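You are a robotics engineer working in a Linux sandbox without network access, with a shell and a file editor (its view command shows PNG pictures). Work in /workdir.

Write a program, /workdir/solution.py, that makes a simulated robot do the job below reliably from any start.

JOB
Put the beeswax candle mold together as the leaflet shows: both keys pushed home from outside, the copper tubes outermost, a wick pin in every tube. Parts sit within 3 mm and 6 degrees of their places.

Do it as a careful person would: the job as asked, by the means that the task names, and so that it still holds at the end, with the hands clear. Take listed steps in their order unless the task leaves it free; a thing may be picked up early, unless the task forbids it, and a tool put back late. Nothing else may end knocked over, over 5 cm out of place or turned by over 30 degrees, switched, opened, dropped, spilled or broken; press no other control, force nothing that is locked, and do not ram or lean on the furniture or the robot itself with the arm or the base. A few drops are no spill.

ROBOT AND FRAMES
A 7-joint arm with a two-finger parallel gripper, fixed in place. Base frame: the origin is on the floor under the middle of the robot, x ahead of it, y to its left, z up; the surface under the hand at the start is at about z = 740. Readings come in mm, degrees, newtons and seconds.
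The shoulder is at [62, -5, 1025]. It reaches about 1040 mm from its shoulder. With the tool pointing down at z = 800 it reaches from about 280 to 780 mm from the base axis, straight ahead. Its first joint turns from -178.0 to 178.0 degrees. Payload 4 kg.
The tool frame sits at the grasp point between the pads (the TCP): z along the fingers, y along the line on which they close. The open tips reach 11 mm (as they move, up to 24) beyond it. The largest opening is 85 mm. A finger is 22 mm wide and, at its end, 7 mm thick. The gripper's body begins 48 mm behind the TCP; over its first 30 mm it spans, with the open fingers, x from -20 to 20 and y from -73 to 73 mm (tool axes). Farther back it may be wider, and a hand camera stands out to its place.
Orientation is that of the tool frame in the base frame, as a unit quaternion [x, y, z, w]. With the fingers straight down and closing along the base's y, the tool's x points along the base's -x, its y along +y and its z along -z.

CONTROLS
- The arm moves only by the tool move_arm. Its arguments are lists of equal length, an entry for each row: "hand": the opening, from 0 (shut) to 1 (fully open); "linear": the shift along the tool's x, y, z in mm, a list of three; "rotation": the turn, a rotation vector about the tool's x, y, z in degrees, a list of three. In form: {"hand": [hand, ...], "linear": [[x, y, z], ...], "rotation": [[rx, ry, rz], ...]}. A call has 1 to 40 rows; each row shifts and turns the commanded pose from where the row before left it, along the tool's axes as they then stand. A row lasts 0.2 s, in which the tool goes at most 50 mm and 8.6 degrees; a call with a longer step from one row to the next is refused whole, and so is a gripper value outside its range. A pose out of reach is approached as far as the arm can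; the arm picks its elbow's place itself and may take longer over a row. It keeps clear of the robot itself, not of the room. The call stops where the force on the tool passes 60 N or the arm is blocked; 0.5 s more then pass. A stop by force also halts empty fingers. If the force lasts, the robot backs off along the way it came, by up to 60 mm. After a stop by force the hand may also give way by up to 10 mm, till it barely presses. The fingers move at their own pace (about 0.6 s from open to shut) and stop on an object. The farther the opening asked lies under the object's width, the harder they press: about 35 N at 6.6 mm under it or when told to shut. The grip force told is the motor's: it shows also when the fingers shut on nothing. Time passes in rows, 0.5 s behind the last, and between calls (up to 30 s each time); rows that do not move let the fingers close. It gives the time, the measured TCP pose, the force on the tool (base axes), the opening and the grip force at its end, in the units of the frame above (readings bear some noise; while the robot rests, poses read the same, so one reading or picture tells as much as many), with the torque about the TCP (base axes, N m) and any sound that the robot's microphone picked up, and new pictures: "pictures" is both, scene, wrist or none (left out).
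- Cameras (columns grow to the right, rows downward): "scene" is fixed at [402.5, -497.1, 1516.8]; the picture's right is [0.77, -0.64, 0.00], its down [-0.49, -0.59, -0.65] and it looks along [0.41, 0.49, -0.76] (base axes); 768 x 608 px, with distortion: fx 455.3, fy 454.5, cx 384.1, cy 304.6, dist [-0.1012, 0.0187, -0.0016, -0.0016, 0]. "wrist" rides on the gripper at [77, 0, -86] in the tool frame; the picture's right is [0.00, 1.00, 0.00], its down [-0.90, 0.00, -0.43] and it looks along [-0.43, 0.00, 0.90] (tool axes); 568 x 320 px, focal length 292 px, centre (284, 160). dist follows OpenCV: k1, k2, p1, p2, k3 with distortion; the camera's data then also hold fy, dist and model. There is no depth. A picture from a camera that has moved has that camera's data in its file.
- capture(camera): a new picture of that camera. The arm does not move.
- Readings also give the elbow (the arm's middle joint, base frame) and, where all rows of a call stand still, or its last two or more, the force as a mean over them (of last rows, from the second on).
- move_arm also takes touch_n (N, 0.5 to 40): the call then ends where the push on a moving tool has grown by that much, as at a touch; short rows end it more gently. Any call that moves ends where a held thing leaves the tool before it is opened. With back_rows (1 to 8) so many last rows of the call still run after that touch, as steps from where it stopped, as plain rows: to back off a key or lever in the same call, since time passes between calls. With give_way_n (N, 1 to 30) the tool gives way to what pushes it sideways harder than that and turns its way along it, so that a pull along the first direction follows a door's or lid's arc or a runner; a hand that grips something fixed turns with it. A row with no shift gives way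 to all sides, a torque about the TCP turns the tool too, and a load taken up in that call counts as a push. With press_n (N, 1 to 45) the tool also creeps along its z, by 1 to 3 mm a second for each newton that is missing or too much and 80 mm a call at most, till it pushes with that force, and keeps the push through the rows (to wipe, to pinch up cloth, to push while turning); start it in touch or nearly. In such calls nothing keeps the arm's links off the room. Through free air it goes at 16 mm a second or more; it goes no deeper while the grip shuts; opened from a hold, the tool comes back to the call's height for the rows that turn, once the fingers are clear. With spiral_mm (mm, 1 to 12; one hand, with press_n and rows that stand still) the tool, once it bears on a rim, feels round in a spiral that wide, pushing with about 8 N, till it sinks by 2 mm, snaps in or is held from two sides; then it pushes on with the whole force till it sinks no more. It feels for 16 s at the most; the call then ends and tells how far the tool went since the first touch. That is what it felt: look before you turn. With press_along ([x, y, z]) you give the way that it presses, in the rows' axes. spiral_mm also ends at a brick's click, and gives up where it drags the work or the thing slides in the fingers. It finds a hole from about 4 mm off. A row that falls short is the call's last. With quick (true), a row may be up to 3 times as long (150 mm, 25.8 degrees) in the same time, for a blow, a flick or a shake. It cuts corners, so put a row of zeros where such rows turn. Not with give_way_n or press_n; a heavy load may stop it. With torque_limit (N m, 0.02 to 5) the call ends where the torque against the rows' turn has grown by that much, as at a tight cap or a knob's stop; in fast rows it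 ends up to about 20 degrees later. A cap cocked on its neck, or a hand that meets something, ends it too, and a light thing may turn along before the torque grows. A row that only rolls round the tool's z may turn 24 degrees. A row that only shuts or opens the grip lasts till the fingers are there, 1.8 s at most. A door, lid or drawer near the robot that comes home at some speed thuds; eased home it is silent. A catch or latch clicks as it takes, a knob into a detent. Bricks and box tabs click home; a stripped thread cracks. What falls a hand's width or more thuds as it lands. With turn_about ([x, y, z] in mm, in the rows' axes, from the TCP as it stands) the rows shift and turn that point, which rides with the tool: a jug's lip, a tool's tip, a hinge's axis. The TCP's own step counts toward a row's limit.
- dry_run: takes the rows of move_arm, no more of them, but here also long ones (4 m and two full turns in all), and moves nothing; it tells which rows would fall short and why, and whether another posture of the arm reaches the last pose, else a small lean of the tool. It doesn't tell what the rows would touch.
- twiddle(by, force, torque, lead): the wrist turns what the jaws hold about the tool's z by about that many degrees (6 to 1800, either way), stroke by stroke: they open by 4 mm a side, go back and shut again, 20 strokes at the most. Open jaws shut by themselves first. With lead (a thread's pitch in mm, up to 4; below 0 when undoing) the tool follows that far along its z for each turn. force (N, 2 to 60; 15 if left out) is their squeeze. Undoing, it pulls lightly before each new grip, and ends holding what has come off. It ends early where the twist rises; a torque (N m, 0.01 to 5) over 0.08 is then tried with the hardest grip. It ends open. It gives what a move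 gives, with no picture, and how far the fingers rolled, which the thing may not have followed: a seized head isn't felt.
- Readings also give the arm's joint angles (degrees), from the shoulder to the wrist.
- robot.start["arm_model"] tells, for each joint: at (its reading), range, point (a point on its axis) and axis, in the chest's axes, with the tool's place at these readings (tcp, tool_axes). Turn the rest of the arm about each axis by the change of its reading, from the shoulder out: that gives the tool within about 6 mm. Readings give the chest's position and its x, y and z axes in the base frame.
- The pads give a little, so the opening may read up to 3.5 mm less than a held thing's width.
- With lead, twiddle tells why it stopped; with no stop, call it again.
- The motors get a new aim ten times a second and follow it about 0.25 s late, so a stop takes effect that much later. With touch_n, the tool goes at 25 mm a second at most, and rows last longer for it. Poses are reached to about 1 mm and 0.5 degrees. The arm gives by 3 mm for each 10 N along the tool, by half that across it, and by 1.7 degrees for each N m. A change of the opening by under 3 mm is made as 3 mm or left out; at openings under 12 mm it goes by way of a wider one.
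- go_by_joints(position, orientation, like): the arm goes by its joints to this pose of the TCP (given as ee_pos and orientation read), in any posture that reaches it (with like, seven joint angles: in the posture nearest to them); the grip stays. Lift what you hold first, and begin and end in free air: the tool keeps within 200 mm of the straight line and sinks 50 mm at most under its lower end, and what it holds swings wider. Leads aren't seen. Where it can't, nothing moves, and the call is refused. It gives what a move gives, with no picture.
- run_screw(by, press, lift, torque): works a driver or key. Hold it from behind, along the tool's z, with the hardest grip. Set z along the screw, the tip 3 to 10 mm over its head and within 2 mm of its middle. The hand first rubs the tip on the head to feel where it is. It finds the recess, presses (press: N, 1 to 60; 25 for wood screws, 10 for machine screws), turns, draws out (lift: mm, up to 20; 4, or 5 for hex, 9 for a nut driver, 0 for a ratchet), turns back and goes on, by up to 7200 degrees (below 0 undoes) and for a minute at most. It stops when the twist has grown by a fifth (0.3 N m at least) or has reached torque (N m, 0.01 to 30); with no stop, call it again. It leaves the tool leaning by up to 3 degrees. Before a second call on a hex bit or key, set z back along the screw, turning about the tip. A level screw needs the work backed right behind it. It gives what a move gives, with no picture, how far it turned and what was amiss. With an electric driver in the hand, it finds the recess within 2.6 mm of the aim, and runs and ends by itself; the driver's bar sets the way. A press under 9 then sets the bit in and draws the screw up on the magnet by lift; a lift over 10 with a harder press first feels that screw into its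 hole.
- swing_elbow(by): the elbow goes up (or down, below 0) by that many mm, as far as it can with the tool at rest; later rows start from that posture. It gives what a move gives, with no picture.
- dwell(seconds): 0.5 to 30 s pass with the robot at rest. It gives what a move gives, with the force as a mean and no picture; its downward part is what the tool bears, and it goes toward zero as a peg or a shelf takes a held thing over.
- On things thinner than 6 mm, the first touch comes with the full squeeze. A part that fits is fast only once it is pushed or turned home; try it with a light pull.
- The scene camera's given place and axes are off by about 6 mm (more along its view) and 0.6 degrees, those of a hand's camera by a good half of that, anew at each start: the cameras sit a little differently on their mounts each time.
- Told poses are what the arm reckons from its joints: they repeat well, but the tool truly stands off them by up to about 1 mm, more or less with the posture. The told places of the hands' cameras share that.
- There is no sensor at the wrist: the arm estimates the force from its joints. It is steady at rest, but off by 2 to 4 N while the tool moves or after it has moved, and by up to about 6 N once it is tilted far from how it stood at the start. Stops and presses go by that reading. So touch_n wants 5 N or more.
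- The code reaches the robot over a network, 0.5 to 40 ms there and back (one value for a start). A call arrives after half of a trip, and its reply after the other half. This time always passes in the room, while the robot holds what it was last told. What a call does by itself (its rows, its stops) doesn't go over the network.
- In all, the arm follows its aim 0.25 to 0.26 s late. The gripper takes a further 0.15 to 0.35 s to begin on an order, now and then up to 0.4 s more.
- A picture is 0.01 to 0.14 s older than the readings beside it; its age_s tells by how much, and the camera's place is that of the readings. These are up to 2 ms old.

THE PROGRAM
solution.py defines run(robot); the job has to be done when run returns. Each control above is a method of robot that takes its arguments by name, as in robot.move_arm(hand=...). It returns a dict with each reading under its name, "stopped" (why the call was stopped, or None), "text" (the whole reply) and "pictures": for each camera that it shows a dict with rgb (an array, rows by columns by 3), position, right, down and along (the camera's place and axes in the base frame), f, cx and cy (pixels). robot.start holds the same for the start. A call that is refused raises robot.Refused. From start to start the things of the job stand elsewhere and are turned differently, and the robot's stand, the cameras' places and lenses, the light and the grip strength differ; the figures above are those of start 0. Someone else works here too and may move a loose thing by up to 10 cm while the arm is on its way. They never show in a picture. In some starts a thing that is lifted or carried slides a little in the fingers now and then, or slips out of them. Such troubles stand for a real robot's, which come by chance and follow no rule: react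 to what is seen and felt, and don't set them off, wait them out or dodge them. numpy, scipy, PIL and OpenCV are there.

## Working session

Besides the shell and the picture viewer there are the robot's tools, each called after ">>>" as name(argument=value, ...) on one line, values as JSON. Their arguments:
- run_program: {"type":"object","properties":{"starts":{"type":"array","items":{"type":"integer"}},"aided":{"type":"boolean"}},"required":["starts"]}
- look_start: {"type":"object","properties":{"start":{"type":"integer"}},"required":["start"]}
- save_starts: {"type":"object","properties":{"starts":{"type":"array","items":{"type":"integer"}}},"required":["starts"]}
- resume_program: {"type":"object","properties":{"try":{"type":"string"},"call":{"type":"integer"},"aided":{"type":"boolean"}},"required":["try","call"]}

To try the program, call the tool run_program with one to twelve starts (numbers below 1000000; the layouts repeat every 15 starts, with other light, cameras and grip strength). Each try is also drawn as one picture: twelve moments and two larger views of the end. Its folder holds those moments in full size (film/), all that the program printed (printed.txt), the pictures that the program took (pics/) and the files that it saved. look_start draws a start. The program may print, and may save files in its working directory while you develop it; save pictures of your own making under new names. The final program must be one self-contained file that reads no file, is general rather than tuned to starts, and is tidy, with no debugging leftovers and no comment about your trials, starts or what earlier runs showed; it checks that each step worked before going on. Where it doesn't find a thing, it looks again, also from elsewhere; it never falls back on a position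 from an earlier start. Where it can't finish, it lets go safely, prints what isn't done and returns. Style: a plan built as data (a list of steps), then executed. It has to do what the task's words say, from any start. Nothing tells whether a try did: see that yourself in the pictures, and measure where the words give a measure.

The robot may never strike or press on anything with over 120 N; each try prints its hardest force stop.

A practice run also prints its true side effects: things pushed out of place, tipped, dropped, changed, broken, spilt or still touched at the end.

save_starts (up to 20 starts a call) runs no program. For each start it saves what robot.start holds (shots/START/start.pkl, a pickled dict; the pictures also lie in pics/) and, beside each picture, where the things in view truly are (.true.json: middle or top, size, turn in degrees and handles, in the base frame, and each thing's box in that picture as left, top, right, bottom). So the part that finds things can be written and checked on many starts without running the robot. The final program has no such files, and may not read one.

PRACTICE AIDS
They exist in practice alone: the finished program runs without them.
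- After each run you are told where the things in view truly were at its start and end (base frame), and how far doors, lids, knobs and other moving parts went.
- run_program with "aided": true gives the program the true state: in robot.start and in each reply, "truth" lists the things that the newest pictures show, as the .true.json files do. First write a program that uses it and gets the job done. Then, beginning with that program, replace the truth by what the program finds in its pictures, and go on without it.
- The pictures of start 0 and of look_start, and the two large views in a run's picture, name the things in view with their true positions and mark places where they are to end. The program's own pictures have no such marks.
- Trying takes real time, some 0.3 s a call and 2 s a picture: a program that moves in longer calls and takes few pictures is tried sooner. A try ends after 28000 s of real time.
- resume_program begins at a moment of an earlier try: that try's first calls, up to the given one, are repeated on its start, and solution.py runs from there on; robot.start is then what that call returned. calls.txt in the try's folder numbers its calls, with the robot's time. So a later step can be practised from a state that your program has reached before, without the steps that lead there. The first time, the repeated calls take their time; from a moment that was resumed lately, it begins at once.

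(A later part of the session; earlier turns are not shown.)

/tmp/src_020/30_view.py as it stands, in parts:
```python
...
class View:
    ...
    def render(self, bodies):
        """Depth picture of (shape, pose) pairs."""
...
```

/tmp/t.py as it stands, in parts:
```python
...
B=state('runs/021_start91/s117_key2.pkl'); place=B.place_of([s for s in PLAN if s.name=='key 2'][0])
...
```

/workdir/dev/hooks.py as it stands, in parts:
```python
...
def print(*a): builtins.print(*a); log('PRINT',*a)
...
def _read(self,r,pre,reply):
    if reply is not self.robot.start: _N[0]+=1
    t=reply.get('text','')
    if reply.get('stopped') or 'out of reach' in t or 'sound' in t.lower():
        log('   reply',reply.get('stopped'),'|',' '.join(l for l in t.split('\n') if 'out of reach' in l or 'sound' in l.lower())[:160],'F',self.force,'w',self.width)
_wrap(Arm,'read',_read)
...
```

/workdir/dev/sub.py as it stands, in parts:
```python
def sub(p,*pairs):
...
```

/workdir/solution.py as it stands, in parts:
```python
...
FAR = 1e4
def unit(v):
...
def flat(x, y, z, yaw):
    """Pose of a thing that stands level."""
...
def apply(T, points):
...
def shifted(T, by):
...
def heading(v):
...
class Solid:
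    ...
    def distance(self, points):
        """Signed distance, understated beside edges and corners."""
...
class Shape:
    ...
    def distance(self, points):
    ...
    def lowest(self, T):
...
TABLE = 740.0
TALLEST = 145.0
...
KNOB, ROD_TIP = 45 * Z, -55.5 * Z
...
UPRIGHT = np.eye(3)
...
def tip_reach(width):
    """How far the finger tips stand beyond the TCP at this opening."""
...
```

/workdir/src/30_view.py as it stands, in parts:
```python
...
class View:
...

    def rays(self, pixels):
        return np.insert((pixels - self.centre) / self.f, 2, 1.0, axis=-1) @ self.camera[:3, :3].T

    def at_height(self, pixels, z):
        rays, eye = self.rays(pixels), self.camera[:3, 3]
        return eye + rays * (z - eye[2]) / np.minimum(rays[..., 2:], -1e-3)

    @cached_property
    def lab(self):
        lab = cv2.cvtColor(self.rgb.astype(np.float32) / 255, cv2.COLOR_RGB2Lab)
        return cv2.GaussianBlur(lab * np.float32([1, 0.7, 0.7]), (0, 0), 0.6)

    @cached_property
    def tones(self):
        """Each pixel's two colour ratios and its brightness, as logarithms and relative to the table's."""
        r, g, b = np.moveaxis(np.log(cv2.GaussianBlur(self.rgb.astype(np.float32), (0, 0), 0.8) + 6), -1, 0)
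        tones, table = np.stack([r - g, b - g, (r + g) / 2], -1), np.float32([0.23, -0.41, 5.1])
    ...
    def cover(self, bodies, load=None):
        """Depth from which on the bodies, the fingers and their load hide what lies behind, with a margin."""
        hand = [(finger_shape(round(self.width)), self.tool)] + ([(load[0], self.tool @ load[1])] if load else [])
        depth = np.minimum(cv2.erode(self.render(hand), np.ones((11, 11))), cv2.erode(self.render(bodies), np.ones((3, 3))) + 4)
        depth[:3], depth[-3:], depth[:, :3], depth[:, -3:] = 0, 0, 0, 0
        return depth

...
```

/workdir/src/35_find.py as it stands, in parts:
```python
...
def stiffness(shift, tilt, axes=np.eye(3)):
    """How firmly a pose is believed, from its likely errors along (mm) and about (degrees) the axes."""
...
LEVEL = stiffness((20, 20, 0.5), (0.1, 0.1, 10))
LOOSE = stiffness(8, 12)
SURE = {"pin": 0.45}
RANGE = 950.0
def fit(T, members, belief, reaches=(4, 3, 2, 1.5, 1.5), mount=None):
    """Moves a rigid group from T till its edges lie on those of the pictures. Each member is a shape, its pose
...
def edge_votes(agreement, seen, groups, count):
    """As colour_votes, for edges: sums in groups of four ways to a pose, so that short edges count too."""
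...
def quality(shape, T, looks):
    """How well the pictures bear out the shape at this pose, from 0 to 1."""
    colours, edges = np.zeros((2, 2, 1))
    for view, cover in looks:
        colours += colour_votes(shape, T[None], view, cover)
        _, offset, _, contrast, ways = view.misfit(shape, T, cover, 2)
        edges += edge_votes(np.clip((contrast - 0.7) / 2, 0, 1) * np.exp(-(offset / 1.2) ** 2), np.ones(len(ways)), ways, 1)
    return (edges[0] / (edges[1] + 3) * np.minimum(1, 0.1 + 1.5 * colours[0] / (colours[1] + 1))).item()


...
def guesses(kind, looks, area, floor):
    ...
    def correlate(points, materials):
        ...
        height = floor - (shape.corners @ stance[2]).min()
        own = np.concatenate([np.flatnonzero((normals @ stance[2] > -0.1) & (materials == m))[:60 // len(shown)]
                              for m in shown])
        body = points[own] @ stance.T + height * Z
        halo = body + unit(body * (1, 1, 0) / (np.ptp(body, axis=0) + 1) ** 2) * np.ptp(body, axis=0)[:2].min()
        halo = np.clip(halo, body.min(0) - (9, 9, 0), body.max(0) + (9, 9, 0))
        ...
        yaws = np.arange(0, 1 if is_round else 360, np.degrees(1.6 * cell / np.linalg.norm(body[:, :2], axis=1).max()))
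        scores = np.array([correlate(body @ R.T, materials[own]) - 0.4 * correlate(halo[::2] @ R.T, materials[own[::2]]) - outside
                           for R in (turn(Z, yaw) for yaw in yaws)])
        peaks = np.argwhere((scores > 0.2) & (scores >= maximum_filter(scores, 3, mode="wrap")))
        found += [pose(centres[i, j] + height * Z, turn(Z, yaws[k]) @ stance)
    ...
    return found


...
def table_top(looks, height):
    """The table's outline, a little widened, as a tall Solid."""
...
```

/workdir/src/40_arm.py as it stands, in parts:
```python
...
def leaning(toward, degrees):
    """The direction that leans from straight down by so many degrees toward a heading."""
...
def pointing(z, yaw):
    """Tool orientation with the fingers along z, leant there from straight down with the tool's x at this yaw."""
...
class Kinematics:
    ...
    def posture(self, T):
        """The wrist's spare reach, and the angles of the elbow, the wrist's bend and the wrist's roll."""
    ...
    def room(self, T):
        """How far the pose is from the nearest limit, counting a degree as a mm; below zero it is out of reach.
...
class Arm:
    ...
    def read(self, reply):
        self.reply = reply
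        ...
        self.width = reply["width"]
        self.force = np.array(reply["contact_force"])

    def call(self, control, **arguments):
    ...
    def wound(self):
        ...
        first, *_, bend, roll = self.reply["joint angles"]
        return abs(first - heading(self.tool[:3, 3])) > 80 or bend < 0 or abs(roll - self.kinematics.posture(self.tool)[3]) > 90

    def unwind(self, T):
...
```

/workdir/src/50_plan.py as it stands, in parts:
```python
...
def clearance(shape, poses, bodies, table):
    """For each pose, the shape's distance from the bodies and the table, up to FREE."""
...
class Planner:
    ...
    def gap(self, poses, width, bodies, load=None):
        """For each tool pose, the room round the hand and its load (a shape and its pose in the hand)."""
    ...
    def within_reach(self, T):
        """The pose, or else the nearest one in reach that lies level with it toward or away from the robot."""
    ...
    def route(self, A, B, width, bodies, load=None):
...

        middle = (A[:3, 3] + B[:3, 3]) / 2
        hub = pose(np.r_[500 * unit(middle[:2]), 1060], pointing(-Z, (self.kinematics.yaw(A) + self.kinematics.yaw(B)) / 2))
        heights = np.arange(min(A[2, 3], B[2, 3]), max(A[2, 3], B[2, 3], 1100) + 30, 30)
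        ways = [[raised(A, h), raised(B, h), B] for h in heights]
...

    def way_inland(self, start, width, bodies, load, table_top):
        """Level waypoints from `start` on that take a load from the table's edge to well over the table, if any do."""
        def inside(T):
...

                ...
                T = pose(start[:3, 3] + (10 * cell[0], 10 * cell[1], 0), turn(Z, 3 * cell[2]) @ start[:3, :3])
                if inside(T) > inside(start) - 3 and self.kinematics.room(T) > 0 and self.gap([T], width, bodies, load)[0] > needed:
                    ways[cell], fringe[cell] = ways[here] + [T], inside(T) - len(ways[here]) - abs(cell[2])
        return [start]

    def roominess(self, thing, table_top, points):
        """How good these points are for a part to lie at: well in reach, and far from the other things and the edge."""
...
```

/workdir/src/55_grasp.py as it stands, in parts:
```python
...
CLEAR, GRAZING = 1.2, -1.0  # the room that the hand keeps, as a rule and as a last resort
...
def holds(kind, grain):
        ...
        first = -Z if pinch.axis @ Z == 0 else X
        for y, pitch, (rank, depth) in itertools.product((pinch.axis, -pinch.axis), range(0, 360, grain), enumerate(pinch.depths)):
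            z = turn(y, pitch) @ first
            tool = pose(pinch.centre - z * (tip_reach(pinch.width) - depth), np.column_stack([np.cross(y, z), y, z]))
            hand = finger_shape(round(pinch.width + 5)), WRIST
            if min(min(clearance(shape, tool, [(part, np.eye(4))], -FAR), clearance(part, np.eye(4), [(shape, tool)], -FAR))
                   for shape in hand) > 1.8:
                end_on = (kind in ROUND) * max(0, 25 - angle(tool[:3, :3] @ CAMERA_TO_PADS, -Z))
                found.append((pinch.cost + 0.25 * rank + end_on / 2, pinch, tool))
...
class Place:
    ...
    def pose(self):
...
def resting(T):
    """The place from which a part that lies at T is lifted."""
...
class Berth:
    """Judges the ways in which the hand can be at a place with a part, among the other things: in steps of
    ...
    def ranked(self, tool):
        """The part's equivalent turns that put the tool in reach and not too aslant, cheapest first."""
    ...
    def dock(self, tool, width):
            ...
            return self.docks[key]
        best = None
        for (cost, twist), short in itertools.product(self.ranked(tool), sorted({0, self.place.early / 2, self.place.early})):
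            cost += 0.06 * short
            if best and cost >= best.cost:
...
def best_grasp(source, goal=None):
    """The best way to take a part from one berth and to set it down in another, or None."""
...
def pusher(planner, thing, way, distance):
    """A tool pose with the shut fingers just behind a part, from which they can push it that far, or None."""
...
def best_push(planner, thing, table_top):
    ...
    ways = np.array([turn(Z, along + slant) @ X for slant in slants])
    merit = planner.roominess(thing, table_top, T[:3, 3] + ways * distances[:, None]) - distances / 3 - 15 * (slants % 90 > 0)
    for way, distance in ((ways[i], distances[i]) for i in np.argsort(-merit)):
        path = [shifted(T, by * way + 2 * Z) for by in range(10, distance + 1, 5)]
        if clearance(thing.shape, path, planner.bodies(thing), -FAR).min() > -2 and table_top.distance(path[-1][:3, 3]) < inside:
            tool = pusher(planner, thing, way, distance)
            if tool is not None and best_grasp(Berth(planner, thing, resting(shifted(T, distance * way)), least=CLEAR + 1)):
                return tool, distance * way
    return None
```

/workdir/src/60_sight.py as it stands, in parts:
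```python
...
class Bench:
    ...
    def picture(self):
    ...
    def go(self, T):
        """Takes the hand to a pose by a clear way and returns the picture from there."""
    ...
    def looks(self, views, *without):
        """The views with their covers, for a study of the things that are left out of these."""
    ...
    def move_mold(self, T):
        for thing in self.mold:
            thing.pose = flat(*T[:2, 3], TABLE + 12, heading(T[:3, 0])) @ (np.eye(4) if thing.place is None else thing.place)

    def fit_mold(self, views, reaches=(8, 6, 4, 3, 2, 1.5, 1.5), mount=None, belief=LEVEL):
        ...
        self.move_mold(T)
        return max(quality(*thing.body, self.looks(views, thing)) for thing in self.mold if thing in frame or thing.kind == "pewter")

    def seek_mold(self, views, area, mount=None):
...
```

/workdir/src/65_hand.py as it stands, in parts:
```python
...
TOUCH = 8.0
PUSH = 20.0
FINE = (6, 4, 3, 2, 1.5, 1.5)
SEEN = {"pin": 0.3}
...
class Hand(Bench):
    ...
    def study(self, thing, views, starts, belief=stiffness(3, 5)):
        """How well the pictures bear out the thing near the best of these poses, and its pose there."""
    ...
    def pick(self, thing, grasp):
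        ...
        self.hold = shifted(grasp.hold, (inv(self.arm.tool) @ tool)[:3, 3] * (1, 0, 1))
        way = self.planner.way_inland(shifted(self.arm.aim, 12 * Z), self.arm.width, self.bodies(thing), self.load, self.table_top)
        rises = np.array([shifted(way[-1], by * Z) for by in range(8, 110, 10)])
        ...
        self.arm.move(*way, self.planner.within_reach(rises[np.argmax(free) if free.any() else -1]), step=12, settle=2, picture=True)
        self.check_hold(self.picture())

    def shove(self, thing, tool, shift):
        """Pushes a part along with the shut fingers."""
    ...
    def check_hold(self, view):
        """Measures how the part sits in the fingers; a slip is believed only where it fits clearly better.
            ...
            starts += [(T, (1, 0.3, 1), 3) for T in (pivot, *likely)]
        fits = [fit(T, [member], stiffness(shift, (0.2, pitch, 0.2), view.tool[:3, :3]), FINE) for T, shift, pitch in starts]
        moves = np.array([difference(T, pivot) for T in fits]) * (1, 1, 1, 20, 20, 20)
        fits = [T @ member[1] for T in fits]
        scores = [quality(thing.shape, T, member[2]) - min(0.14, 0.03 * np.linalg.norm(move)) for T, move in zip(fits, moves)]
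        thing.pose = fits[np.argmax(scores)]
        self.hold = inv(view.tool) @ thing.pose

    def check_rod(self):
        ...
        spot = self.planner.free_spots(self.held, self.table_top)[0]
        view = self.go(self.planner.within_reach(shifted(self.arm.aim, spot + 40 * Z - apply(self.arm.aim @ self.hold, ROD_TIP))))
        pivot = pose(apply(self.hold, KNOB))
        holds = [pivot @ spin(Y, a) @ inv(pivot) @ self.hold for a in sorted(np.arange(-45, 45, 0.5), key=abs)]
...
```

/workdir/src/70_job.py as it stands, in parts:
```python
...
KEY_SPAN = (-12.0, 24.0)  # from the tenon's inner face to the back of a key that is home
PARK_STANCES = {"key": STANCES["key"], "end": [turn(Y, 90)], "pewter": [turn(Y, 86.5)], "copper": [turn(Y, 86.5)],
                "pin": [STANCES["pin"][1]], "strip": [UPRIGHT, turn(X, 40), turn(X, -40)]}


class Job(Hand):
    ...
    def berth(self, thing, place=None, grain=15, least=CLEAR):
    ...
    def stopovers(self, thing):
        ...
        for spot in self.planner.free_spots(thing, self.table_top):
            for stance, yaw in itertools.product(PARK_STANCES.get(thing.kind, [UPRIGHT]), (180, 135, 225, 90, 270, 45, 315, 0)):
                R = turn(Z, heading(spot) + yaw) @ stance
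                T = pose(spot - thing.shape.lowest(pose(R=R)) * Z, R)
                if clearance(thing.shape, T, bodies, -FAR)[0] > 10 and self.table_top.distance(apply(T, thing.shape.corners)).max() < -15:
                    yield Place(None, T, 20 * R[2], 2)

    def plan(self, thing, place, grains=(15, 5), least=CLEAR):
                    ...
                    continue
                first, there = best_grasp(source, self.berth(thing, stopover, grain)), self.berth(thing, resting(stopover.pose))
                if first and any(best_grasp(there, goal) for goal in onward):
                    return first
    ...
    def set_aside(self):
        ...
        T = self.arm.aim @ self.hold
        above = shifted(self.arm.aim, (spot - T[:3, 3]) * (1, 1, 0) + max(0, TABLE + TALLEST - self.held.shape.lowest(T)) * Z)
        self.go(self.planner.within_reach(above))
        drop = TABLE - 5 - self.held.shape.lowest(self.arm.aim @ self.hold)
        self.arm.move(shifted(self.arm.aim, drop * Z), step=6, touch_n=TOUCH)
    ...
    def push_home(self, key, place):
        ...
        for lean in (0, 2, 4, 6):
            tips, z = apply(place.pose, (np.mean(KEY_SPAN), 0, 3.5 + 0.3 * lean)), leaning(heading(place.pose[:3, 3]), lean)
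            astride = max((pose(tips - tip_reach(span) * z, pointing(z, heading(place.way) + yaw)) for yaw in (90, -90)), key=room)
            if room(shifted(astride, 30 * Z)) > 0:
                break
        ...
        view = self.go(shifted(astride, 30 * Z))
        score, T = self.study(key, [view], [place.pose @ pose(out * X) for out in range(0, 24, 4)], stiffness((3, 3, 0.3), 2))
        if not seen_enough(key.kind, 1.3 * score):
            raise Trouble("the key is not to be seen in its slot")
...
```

```bash
cd /workdir; cp -r src /tmp/src_before; cat > /tmp/ed.py <<'EOF'
exec(open('dev/sub.py').read())
sub('src/65_hand.py','PUSH = 20.0\n','')
sub('src/35_find.py','LOOSE = stiffness(8, 12)\n','')
sub('src/30_view.py',('    def at_height','    @cached_property\n    def lab'),'',
'''        depth = np.minimum(cv2.erode(self.render(hand), np.ones((11, 11))), cv2.erode(self.render(bodies), np.ones((3, 3))) + 4)
''','''        depth = np.minimum(cv2.erode(self.render(hand), np.ones((11, 11))),
                           cv2.erode(self.render(bodies), np.ones((3, 3))) + 4)
''')
sub('src/35_find.py','''        edges += edge_votes(np.clip((contrast - 0.7) / 2, 0, 1) * np.exp(-(offset / 1.2) ** 2), np.ones(len(ways)), ways, 1)
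''','''        agreement = np.clip((contrast - 0.7) / 2, 0, 1) * np.exp(-(offset / 1.2) ** 2)
        edges += edge_votes(agreement, np.ones(len(ways)), ways, 1)
''','''        scores = np.array([correlate(body @ R.T, materials[own]) - 0.4 * correlate(halo[::2] @ R.T, materials[own[::2]]) - outside
                           for R in (turn(Z, yaw) for yaw in yaws)])
''','''        scores = np.array([correlate(body @ R.T, materials[own]) - 0.4 * correlate(halo[::2] @ R.T, materials[own[::2]])
                           for R in (turn(Z, yaw) for yaw in yaws)]) - outside
''')
sub('src/40_arm.py','''        return abs(first - heading(self.tool[:3, 3])) > 80 or bend < 0 or abs(roll - self.kinematics.posture(self.tool)[3]) > 90
''','''        flipped = bend < 0 or abs(roll - self.kinematics.posture(self.tool)[3]) > 90
        return flipped or abs(first - heading(self.tool[:3, 3])) > 80
''','''        self.force = np.array(reply["contact_force"])
''','')
sub('src/50_plan.py','''        middle = (A[:3, 3] + B[:3, 3]) / 2
        hub = pose(np.r_[500 * unit(middle[:2]), 1060], pointing(-Z, (self.kinematics.yaw(A) + self.kinematics.yaw(B)) / 2))
''','''        middle, yaw = (A[:3, 3] + B[:3, 3]) / 2, (self.kinematics.yaw(A) + self.kinematics.yaw(B)) / 2
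        hub = pose(np.r_[500 * unit(middle[:2]), 1060], pointing(-Z, yaw))
''','''                if inside(T) > inside(start) - 3 and self.kinematics.room(T) > 0 and self.gap([T], width, bodies, load)[0] > needed:
''','''                if (inside(T) > inside(start) - 3 and self.kinematics.room(T) > 0
                        and self.gap([T], width, bodies, load)[0] > needed):
''')
sub('src/55_grasp.py','''        for y, pitch, (rank, depth) in itertools.product((pinch.axis, -pinch.axis), range(0, 360, grain), enumerate(pinch.depths)):
''','''        axes = (pinch.axis, -pinch.axis)
        for y, pitch, (rank, depth) in itertools.product(axes, range(0, 360, grain), enumerate(pinch.depths)):
''','''            if min(min(clearance(shape, tool, [(part, np.eye(4))], -FAR), clearance(part, np.eye(4), [(shape, tool)], -FAR))
                   for shape in hand) > 1.8:
''','''            if all(clearance(shape, tool, [(part, np.eye(4))], -FAR) > 1.8
                   and clearance(part, np.eye(4), [(shape, tool)], -FAR) > 1.8 for shape in hand):
''','''        best = None
        for (cost, twist), short in itertools.product(self.ranked(tool), sorted({0, self.place.early / 2, self.place.early})):
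''','''        best, shorts = None, sorted({0, self.place.early / 2, self.place.early})
        for (cost, twist), short in itertools.product(self.ranked(tool), shorts):
''','''    merit = planner.roominess(thing, table_top, T[:3, 3] + ways * distances[:, None]) - distances / 3 - 15 * (slants % 90 > 0)
''','''    merit = planner.roominess(thing, table_top, T[:3, 3] + ways * distances[:, None])
    merit -= distances / 3 + 15 * (slants % 90 > 0)
''','''        if clearance(thing.shape, path, planner.bodies(thing), -FAR).min() > -2 and table_top.distance(path[-1][:3, 3]) < inside:
            tool = pusher(planner, thing, way, distance)
            if tool is not None and best_grasp(Berth(planner, thing, resting(shifted(T, distance * way)), least=CLEAR + 1)):
''','''        unhindered = clearance(thing.shape, path, planner.bodies(thing), -FAR).min() > -2
        if unhindered and table_top.distance(path[-1][:3, 3]) < inside:
            tool, there = pusher(planner, thing, way, distance), resting(shifted(T, distance * way))
            if tool is not None and best_grasp(Berth(planner, thing, there, least=CLEAR + 1)):
''')
sub('src/60_sight.py','''        for thing in self.mold:
            thing.pose = flat(*T[:2, 3], TABLE + 12, heading(T[:3, 0])) @ (np.eye(4) if thing.place is None else thing.place)
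''','''        level = flat(*T[:2, 3], TABLE + 12, heading(T[:3, 0]))
        for thing in self.mold:
            thing.pose = level if thing.place is None else level @ thing.place
''','''        return max(quality(*thing.body, self.looks(views, thing)) for thing in self.mold if thing in frame or thing.kind == "pewter")
''','''        witnesses = frame + [thing for thing in self.mold if thing.kind == "pewter"]
        return max(quality(*thing.body, self.looks(views, thing)) for thing in witnesses)
''')
sub('src/65_hand.py',('''        way = self.planner.way_inland(''','''        self.check_hold(self.picture())

    def shove'''),'''        self.lift()

    def lift(self):
        """Lifts the held part clear of what is round it; one at the table's edge is first brought over the table."""
        bodies = self.bodies(self.held)
        way = self.planner.way_inland(shifted(self.arm.aim, 12 * Z), self.arm.width, bodies, self.load, self.table_top)
        rises = np.array([shifted(way[-1], by * Z) for by in range(8, 110, 10)])
        free = clearance(self.held.shape, rises @ self.hold, bodies, TABLE) > 12
        lifted = self.planner.within_reach(rises[np.argmax(free) if free.any() else -1])
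        self.arm.move(*way, lifted, step=12, settle=2, picture=True)
''','''        fits = [fit(T, [member], stiffness(shift, (0.2, pitch, 0.2), view.tool[:3, :3]), FINE) for T, shift, pitch in starts]
''','''        fits = [fit(T, [member], stiffness(shift, (0.2, pitch, 0.2), view.tool[:3, :3]), FINE)
                for T, shift, pitch in starts]
''','''        scores = [quality(thing.shape, T, member[2]) - min(0.14, 0.03 * np.linalg.norm(move)) for T, move in zip(fits, moves)]
''','''        scores = [quality(thing.shape, T, member[2]) - min(0.14, 0.03 * np.linalg.norm(move))
                  for T, move in zip(fits, moves)]
''','''        view = self.go(self.planner.within_reach(shifted(self.arm.aim, spot + 40 * Z - apply(self.arm.aim @ self.hold, ROD_TIP))))
''','''        shift = spot + 40 * Z - apply(self.arm.aim @ self.hold, ROD_TIP)
        view = self.go(self.planner.within_reach(shifted(self.arm.aim, shift)))
''')
sub('src/70_job.py','''            for stance, yaw in itertools.product(PARK_STANCES.get(thing.kind, [UPRIGHT]), (180, 135, 225, 90, 270, 45, 315, 0)):
''','''            for stance, yaw in itertools.product(PARK_STANCES.get(thing.kind, [UPRIGHT]), PARK_YAWS):
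''','''turn(X, 40), turn(X, -40)]}
''','''turn(X, 40), turn(X, -40)]}
PARK_YAWS = (180, 135, 225, 90, 270, 45, 315, 0)
''','''                if clearance(thing.shape, T, bodies, -FAR)[0] > 10 and self.table_top.distance(apply(T, thing.shape.corners)).max() < -15:
''','''                on_table = self.table_top.distance(apply(T, thing.shape.corners)).max() < -15
                if on_table and clearance(thing.shape, T, bodies, -FAR)[0] > 10:
''','''                first, there = best_grasp(source, self.berth(thing, stopover, grain)), self.berth(thing, resting(stopover.pose))
''','''                first = best_grasp(source, self.berth(thing, stopover, grain))
                there = self.berth(thing, resting(stopover.pose))
''','''        above = shifted(self.arm.aim, (spot - T[:3, 3]) * (1, 1, 0) + max(0, TABLE + TALLEST - self.held.shape.lowest(T)) * Z)
        self.go(self.planner.within_reach(above))
''','''        shift = (spot - T[:3, 3]) * (1, 1, 0) + max(0, TABLE + TALLEST - self.held.shape.lowest(T)) * Z
        self.go(self.planner.within_reach(shifted(self.arm.aim, shift)))
''','''            tips, z = apply(place.pose, (np.mean(KEY_SPAN), 0, 3.5 + 0.3 * lean)), leaning(heading(place.pose[:3, 3]), lean)
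            astride = max((pose(tips - tip_reach(span) * z, pointing(z, heading(place.way) + yaw)) for yaw in (90, -90)), key=room)
''','''            z = leaning(heading(place.pose[:3, 3]), lean)
            point = apply(place.pose, (np.mean(KEY_SPAN), 0, 3.5 + 0.3 * lean)) - tip_reach(span) * z
            astride = max((pose(point, pointing(z, heading(place.way) + yaw)) for yaw in (90, -90)), key=room)
''','''        score, T = self.study(key, [view], [place.pose @ pose(out * X) for out in range(0, 24, 4)], stiffness((3, 3, 0.3), 2))
''','''        starts = [place.pose @ pose(out * X) for out in range(0, 24, 4)]
        score, T = self.study(key, [view], starts, stiffness((3, 3, 0.3), 2))
''')
s=open('dev/hooks.py').read().replace("self.force","np.array(self.reply['contact_force'])"); open('dev/hooks.py','w').write(s)
EOF
python /tmp/ed.py; sh dev/build.sh; grep -c '.\{124,\}' solution.py; python dev/t26.py | head -4; python dev/t22.py runs/022_start94; head -30 dev/t10.py
```

```text
0
2 pewter no grasp
3 key [383. 464.] -> [453. 434.] 9 inside 23 93 0.2 s
4 key [352. 517.] -> [402. 577.] 11 inside 42 92 0.3 s
5 pewter [ 358. -219.] -> [ 358. -219.] 1 inside 43 43 0.3 s
022_start94 True [0.0, 0.9, 0.58, 0.26] [487. 224.] [440. 664.] [-3.   1.  -4.9] leaflet [2. 6.] 10
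__name__='x'; exec(open('/workdir/dev/t5.py').read())
def show(B,th,g):
    K=B.arm.kinematics; a=th.pose@g.take.twist@inv(g.hold); d=B.berth(th,g.place,5).dock(inv(g.hold),g.pinch.width) or B.berth(th,g.place).dock(inv(g.hold),g.pinch.width); b=g.place.pose@d.twist@inv(g.hold)
    return f'cost {g.cost:.1f} at {g.pinch.centre} tilt {angle(a[:3,2],-Z):.0f}/{angle(b[:3,2],-Z):.0f} room {K.room(a):.0f}/{K.room(b):.0f} -> {g.place.carrier and g.place.carrier.kind}'
seed=int(sys.argv[1])
for s in map(int,sys.argv[2:]):
    fs=sorted(glob.glob(f'runs/*_start{s}/s*_sealingstrip.pkl')); B=state(fs[0]) if s>44 else load(s)[0]; base=B.one('base'); rng=np.random.default_rng(seed*100+s); out=[]; T0=time.time()
    if seed:
        for t in B.things: t.pose=shifted(t.pose,rng.normal(size=3)*(1,1,0)*(2.5 if t.kind=='pin' else 1.2))
    todo=[st for st in PLAN if st.kind]; fails=0
    while todo and fails<3:
        st=todo.pop(0); pl=B.place_of(st); th=B.choose(st.kind,pl); t0=time.time(); ok=False
        for hop in range(4):
            g=B.plan(th,pl); dt=time.time()-t0; t0=time.time()
            if not g:
                p=best_push(B.planner,th,B.table_top); out.append(f"  {st.name:13} {dt:.0f}s {'PUSH' if p else 'NONE'} {th.pose[:3,3].round()} {p and p[1].round()} {time.time()-t0:.0f}s")
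                if p: th.pose=shifted(th.pose,p[1]); continue
                g=B.plan(th,pl,(5,),GRAZING); out.append(f'   grazing {bool(g)}')
                if not g: break
            if g.cost>11 or g.place is not pl and hop: out.append(f'  {st.name:13} {dt:.0f}s {th.pose[:3,3].round()} {show(B,th,g)}')
            if g.place is pl: ok=True; break
            th.pose=g.place.pose
        if ok: th.place=st.local; th.pose=pl.pose
        else: fails+=1; todo.insert(sum(o.stage==st.stage for o in todo),st)
    print('start',s,'FAIL' if todo else 'ok',round(time.time()-T0),'s',*['\n'+o for o in out],flush=True)
```

```bash
cd /workdir; timeout 400 python dev/t10.py 0 92 97 58 2>&1 | tail -30; python - <<'EOF'
import ast,builtins,symtable
s=open('/workdir/solution.py').read(); g={}; exec(compile(s,'s','exec'),g)
def walk(t):
    for sym in t.get_symbols():
        if sym.is_global() and sym.is_referenced() and sym.get_name() not in g and not hasattr(builtins,sym.get_name()): print('undefined',t.get_name(),sym.get_name())
    for c in t.get_children(): walk(c)
walk(symtable.symtable(s,'s','exec'))
EOF
```

```text
start 92 ok 99 s 
  tube 5        29s PUSH [ 382. -159.  751.] [  3. -70.   0.] 19s 
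  tube 5        27s [ 385. -229.  751.] cost 1.9 at (0, 0, -26) tilt 4/4 room 19/24 -> None
start 97 ok 28 s
start 58 ok 23 s 
  tube 4        3s [ 433. -185.  751.] cost 13.2 at (0, 0, 47) tilt 32/75 room 14/30 -> base
undefined top height
undefined top x
undefined top y
undefined top s
undefined top c
undefined top radius
undefined top z
undefined top a
undefined top i
```

>>> run_program(starts=[1012,1003,1007,1010,1001])

```text
start 1012: the program ran to its end; ended at 1526 s after 533 calls; force stops 0; side effects: none; picture: runs/024_start1012/film.png
truly, at the start (base frame, mm): mold base middle [539.0, 212.0, 752.0], turned -116.0 degrees; sealing strip middle [534.0, 527.0, 758.0], turned 0.0 degrees; mold end middle [489.0, 464.0, 816.0], turned -90.0 degrees; locking key middle [537.0, 411.0, 754.0], turned 120.0 degrees; mold end middle [589.0, 463.0, 816.0], turned -90.0 degrees; locking key middle [381.0, 424.0, 756.0], turned -156.0 degrees; mold top middle [469.0, 671.0, 756.0], turned 12.0 degrees; copper tube middle [385.0, -100.0, 802.0], turned -89.0 degrees; wick pin middle [529.0, -29.0, 803.0], turned -89.0 degrees; pewter tube middle [331.0, -30.0, 751.0], turned -12.0 degrees; wick pin middle [531.0, -99.0, 803.0], turned -89.0 degrees; pewter tube middle [694.0, -171.0, 751.0], turned -158.0 degrees; wick pin middle [533.0, -169.0, 803.0], turned -89.0 degrees; pewter tube middle [646.0, -142.0, 751.0], turned 172.0 degrees; wick pin middle [594.0, -27.0, 803.0], turned -89.0 degrees; pewter tube middle [451.0, -169.0, 802.0], turned -89.0 degrees
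truly, at the end (base frame, mm): mold base middle [539.0, 212.0, 752.0], turned -116.0 degrees; sealing strip middle [539.0, 211.0, 764.0], turned 64.0 degrees; mold end middle [487.0, 106.0, 814.0], turned -116.0 degrees; locking key middle [484.0, 100.0, 863.0], turned -116.0 degrees; mold end middle [591.0, 318.0, 814.0], turned -116.0 degrees; locking key middle [593.0, 323.0, 863.0], turned 64.0 degrees; mold top middle [538.0, 212.0, 846.0], turned 64.0 degrees; copper tube middle [504.0, 140.0, 813.0], turned -48.0 degrees; wick pin middle [504.0, 139.0, 834.0], turned -28.0 degrees; pewter tube middle [532.0, 196.0, 813.0], turned 34.0 degrees; wick pin middle [517.0, 169.0, 834.0], turned -27.0 degrees; pewter tube middle [561.0, 255.0, 813.0], turned 22.0 degrees; wick pin middle [532.0, 197.0, 834.0], turned -25.0 degrees; pewter tube middle [546.0, 226.0, 813.0], turned 29.0 degrees; wick pin middle [546.0, 227.0, 834.0], turned -27.0 degrees; pewter tube middle [517.0, 169.0, 813.0], turned -27.0 degrees
sealing strip: no clear way for the hand
tube 3: the pewter slipped out of the fingers
tube 3: the pewter slipped out of the fingers
tube 3: the pewter slipped out of the fingers
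wick pin 3: not in its place any more
wick pin 6: not in its place any more
wick pin 4: not in its place any more
wick pin 5: not in its place any more
The mold is assembled.

start 1003: the program ran to its end; ended at 1068 s after 358 calls; force stops 0; side effects: none; picture: runs/024_start1003/film.png
truly, at the start (base frame, mm): mold base middle [604.0, 167.0, 752.0], turned -2.0 degrees; sealing strip middle [620.0, 465.0, 758.0], turned 3.0 degrees; mold end middle [578.0, 399.0, 816.0], turned -87.0 degrees; locking key middle [476.0, 384.0, 758.0], turned -100.0 degrees; mold end middle [678.0, 404.0, 816.0], turned -87.0 degrees; locking key middle [519.0, 407.0, 758.0], turned 105.0 degrees; mold top middle [618.0, 618.0, 753.0], turned -132.0 degrees; copper tube middle [480.0, -145.0, 802.0], turned -90.0 degrees; wick pin middle [626.0, -76.0, 803.0], turned -90.0 degrees; pewter tube middle [433.0, -185.0, 751.0], turned -7.0 degrees; wick pin middle [626.0, -146.0, 803.0], turned -90.0 degrees; pewter tube middle [480.0, -215.0, 802.0], turned -90.0 degrees; wick pin middle [626.0, -216.0, 803.0], turned -90.0 degrees; pewter tube middle [545.0, -145.0, 802.0], turned -90.0 degrees; wick pin middle [691.0, -76.0, 803.0], turned -90.0 degrees; pewter tube middle [525.0, -402.0, 750.0], turned -46.0 degrees
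truly, at the end (base frame, mm): mold base middle [604.0, 167.0, 752.0], turned -2.0 degrees; sealing strip middle [605.0, 167.0, 764.0], turned -2.0 degrees; mold end middle [486.0, 171.0, 814.0], turned -2.0 degrees; locking key middle [481.0, 171.0, 863.0], turned 178.0 degrees; mold end middle [723.0, 163.0, 814.0], turned -2.0 degrees; locking key middle [729.0, 164.0, 863.0], turned -2.0 degrees; mold top middle [605.0, 168.0, 846.0], turned 178.0 degrees; copper tube middle [525.0, 170.0, 813.0], turned -53.0 degrees; wick pin middle [525.0, 170.0, 834.0], turned -94.0 degrees; pewter tube middle [653.0, 165.0, 813.0], turned 18.0 degrees; wick pin middle [557.0, 169.0, 834.0], turned -93.0 degrees; pewter tube middle [557.0, 169.0, 813.0], turned -39.0 degrees; wick pin middle [588.0, 168.0, 834.0], turned -93.0 degrees; pewter tube middle [589.0, 168.0, 813.0], turned -54.0 degrees; wick pin middle [620.0, 166.0, 834.0], turned -93.0 degrees; pewter tube middle [620.0, 167.0, 813.0], turned -111.0 degrees
tube 5: the pewter slipped out of the fingers
The mold is assembled.

start 1007: the program ran to its end; ended at 1315 s after 437 calls; force stops 0; side effects: none; picture: runs/024_start1007/film.png
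truly, at the start (base frame, mm): mold base middle [614.0, 192.0, 752.0], turned -76.0 degrees; sealing strip middle [575.0, 477.0, 758.0], turned 0.0 degrees; mold end middle [530.0, 413.0, 816.0], turned -90.0 degrees; locking key middle [442.0, 335.0, 750.0], turned -126.0 degrees; mold end middle [630.0, 413.0, 816.0], turned -90.0 degrees; locking key middle [456.0, 407.0, 758.0], turned 175.0 degrees; mold top middle [500.0, 595.0, 759.0], turned 21.0 degrees; copper tube middle [429.0, -131.0, 802.0], turned -90.0 degrees; wick pin middle [576.0, -64.0, 803.0], turned -90.0 degrees; pewter tube middle [381.0, -159.0, 751.0], turned -177.0 degrees; wick pin middle [575.0, -134.0, 803.0], turned -90.0 degrees; pewter tube middle [428.0, -201.0, 802.0], turned -90.0 degrees; wick pin middle [575.0, -204.0, 803.0], turned -90.0 degrees; pewter tube middle [494.0, -132.0, 802.0], turned -90.0 degrees; wick pin middle [641.0, -64.0, 803.0], turned -90.0 degrees; pewter tube middle [731.0, -198.0, 751.0], turned 75.0 degrees
truly, at the end (base frame, mm): mold base middle [611.0, 192.0, 752.0], turned -76.0 degrees; sealing strip middle [611.0, 193.0, 764.0], turned 103.0 degrees; mold end middle [584.0, 307.0, 814.0], turned -77.0 degrees; locking key middle [583.0, 313.0, 863.0], turned 103.0 degrees; mold end middle [639.0, 78.0, 814.0], turned -76.0 degrees; locking key middle [641.0, 72.0, 863.0], turned -77.0 degrees; mold top middle [612.0, 193.0, 846.0], turned 104.0 degrees; copper tube middle [593.0, 271.0, 813.0], turned -1.0 degrees; wick pin middle [593.0, 270.0, 834.0], turned 15.0 degrees; pewter tube middle [622.0, 145.0, 813.0], turned -93.0 degrees; wick pin middle [601.0, 239.0, 834.0], turned 14.0 degrees; pewter tube middle [601.0, 240.0, 813.0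], turned 19.0 degrees; wick pin middle [608.0, 208.0, 834.0], turned 13.0 degrees; pewter tube middle [607.0, 208.0, 813.0], turned -4.0 degrees; wick pin middle [615.0, 177.0, 834.0], turned 14.0 degrees; pewter tube middle [615.0, 177.0, 813.0], turned 127.0 degrees
key 1: the key has moved
wick pin 5: not in its place any more
The mold is assembled.

start 1010: the program ran to its end; ended at 1226 s after 399 calls; force stops 0; side effects: none; picture: runs/024_start1010/film.png
truly, at the start (base frame, mm): mold base middle [465.0, 263.0, 752.0], turned 101.0 degrees; sealing strip middle [525.0, 527.0, 758.0], turned 0.0 degrees; mold end middle [480.0, 463.0, 816.0], turned -90.0 degrees; locking key middle [359.0, 478.0, 758.0], turned -39.0 degrees; mold end middle [580.0, 463.0, 816.0], turned -90.0 degrees; locking key middle [343.0, 385.0, 750.0], turned -54.0 degrees; mold top middle [485.0, 602.0, 764.0], turned 0.0 degrees; copper tube middle [380.0, -95.0, 802.0], turned -90.0 degrees; wick pin middle [526.0, -26.0, 803.0], turned -90.0 degrees; pewter tube middle [457.0, 60.0, 751.0], turned 50.0 degrees; wick pin middle [526.0, -96.0, 803.0], turned -90.0 degrees; pewter tube middle [680.0, -130.0, 751.0], turned -23.0 degrees; wick pin middle [526.0, -166.0, 803.0], turned -90.0 degrees; pewter tube middle [445.0, -95.0, 802.0], turned -90.0 degrees; wick pin middle [591.0, -26.0, 803.0], turned -90.0 degrees; pewter tube middle [357.0, -218.0, 751.0], turned 57.0 degrees
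truly, at the end (base frame, mm): mold base middle [464.0, 270.0, 752.0], turned 101.0 degrees; sealing strip middle [464.0, 270.0, 764.0], turned 101.0 degrees; mold end middle [442.0, 386.0, 814.0], turned -79.0 degrees; locking key middle [488.0, 147.0, 863.0], turned -79.0 degrees; mold end middle [486.0, 154.0, 814.0], turned 101.0 degrees; locking key middle [440.0, 392.0, 863.0], turned 101.0 degrees; mold top middle [465.0, 270.0, 846.0], turned 101.0 degrees; copper tube middle [449.0, 349.0, 813.0], turned -6.0 degrees; wick pin middle [449.0, 349.0, 834.0], turned 12.0 degrees; pewter tube middle [468.0, 254.0, 813.0], turned -111.0 degrees; wick pin middle [455.0, 318.0, 834.0], turned 10.0 degrees; pewter tube middle [461.0, 286.0, 813.0], turned -122.0 degrees; wick pin middle [460.0, 286.0, 834.0], turned 10.0 degrees; pewter tube middle [455.0, 317.0, 813.0], turned -8.0 degrees; wick pin middle [467.0, 255.0, 834.0], turned 10.0 degrees; pewter tube middle [473.0, 223.0, 813.0], turned -31.0 degrees
tube 5: the pewter slipped out of the fingers
tube 5: the pewter slipped out of the fingers
tube 5: the pewter slipped out of the fingers
The mold is assembled.

start 1001: the program ran to its end; ended at 1376 s after 483 calls; force stops 0; side effects: none; picture: runs/024_start1001/film.png
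truly, at the start (base frame, mm): mold base middle [465.0, 114.0, 752.0], turned 93.0 degrees; sealing strip middle [525.0, 427.0, 758.0], turned 0.0 degrees; mold end middle [480.0, 363.0, 816.0], turned -90.0 degrees; locking key middle [371.0, 425.0, 758.0], turned 0.0 degrees; mold end middle [580.0, 363.0, 816.0], turned -90.0 degrees; locking key middle [565.0, 302.0, 750.0], turned 165.0 degrees; mold top middle [494.0, 549.0, 758.0], turned 156.0 degrees; copper tube middle [380.0, -195.0, 802.0], turned -90.0 degrees; wick pin middle [526.0, -127.0, 803.0], turned -90.0 degrees; pewter tube middle [345.0, -34.0, 751.0], turned 8.0 degrees; wick pin middle [526.0, -197.0, 803.0], turned -90.0 degrees; pewter tube middle [380.0, -265.0, 802.0], turned -90.0 degrees; wick pin middle [526.0, -267.0, 803.0], turned -90.0 degrees; pewter tube middle [677.0, -265.0, 751.0], turned 152.0 degrees; wick pin middle [591.0, -127.0, 803.0], turned -90.0 degrees; pewter tube middle [445.0, -265.0, 802.0], turned -90.0 degrees
truly, at the end (base frame, mm): mold base middle [454.0, 118.0, 752.0], turned 92.0 degrees; mold end middle [449.0, 235.0, 814.0], turned -87.0 degrees; mold end middle [460.0, 0.0, 814.0], turned -87.0 degrees; locking key middle [460.0, -5.0, 863.0], turned -87.0 degrees; mold top middle [454.0, 118.0, 846.0], turned -87.0 degrees; copper tube middle [450.0, 198.0, 813.0], turned -1.0 degrees; wick pin middle [450.0, 198.0, 834.0], turned 3.0 degrees; pewter tube middle [454.0, 102.0, 813.0], turned 32.0 degrees; wick pin middle [452.0, 165.0, 834.0], turned 3.0 degrees; pewter tube middle [452.0, 165.0, 813.0], turned 20.0 degrees; wick pin middle [453.0, 133.0, 834.0], turned 2.0 degrees; pewter tube middle [456.0, 70.0, 813.0], turned -121.0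 degrees; wick pin middle [455.0, 102.0, 834.0], turned 2.0 degrees; pewter tube middle [454.0, 134.0, 813.0], turned 1.0 degrees; wick pin middle [457.0, 70.0, 834.0], turned 1.0 degrees; copper tube middle [457.0, 38.0, 813.0], turned -8.0 degrees
The mold is assembled.
```

```bash
cd /workdir; for s in 1012 1003 1007 1010 1001; do ls runs/024_start$s/pics/*_wrist.png | tail -4 | sed -n '1p;3p'; done > /tmp/l.txt; python dev/mont.py v/a.png 2 1 $(cat /tmp/l.txt); ls runs/024_start1001 runs/024_start1001/film
```

```text
runs/024_start1001:
calls.txt
film
film.png
pics
printed.txt
solution.py

runs/024_start1001/film:
00_0s.png
01_67s.png
02_124s.png
03_186s.png
04_265s.png
05_330s.png
06_466s.png
07_578s.png
08_798s.png
09_1099s.png
10_1223s.png
11_1376s.png
```

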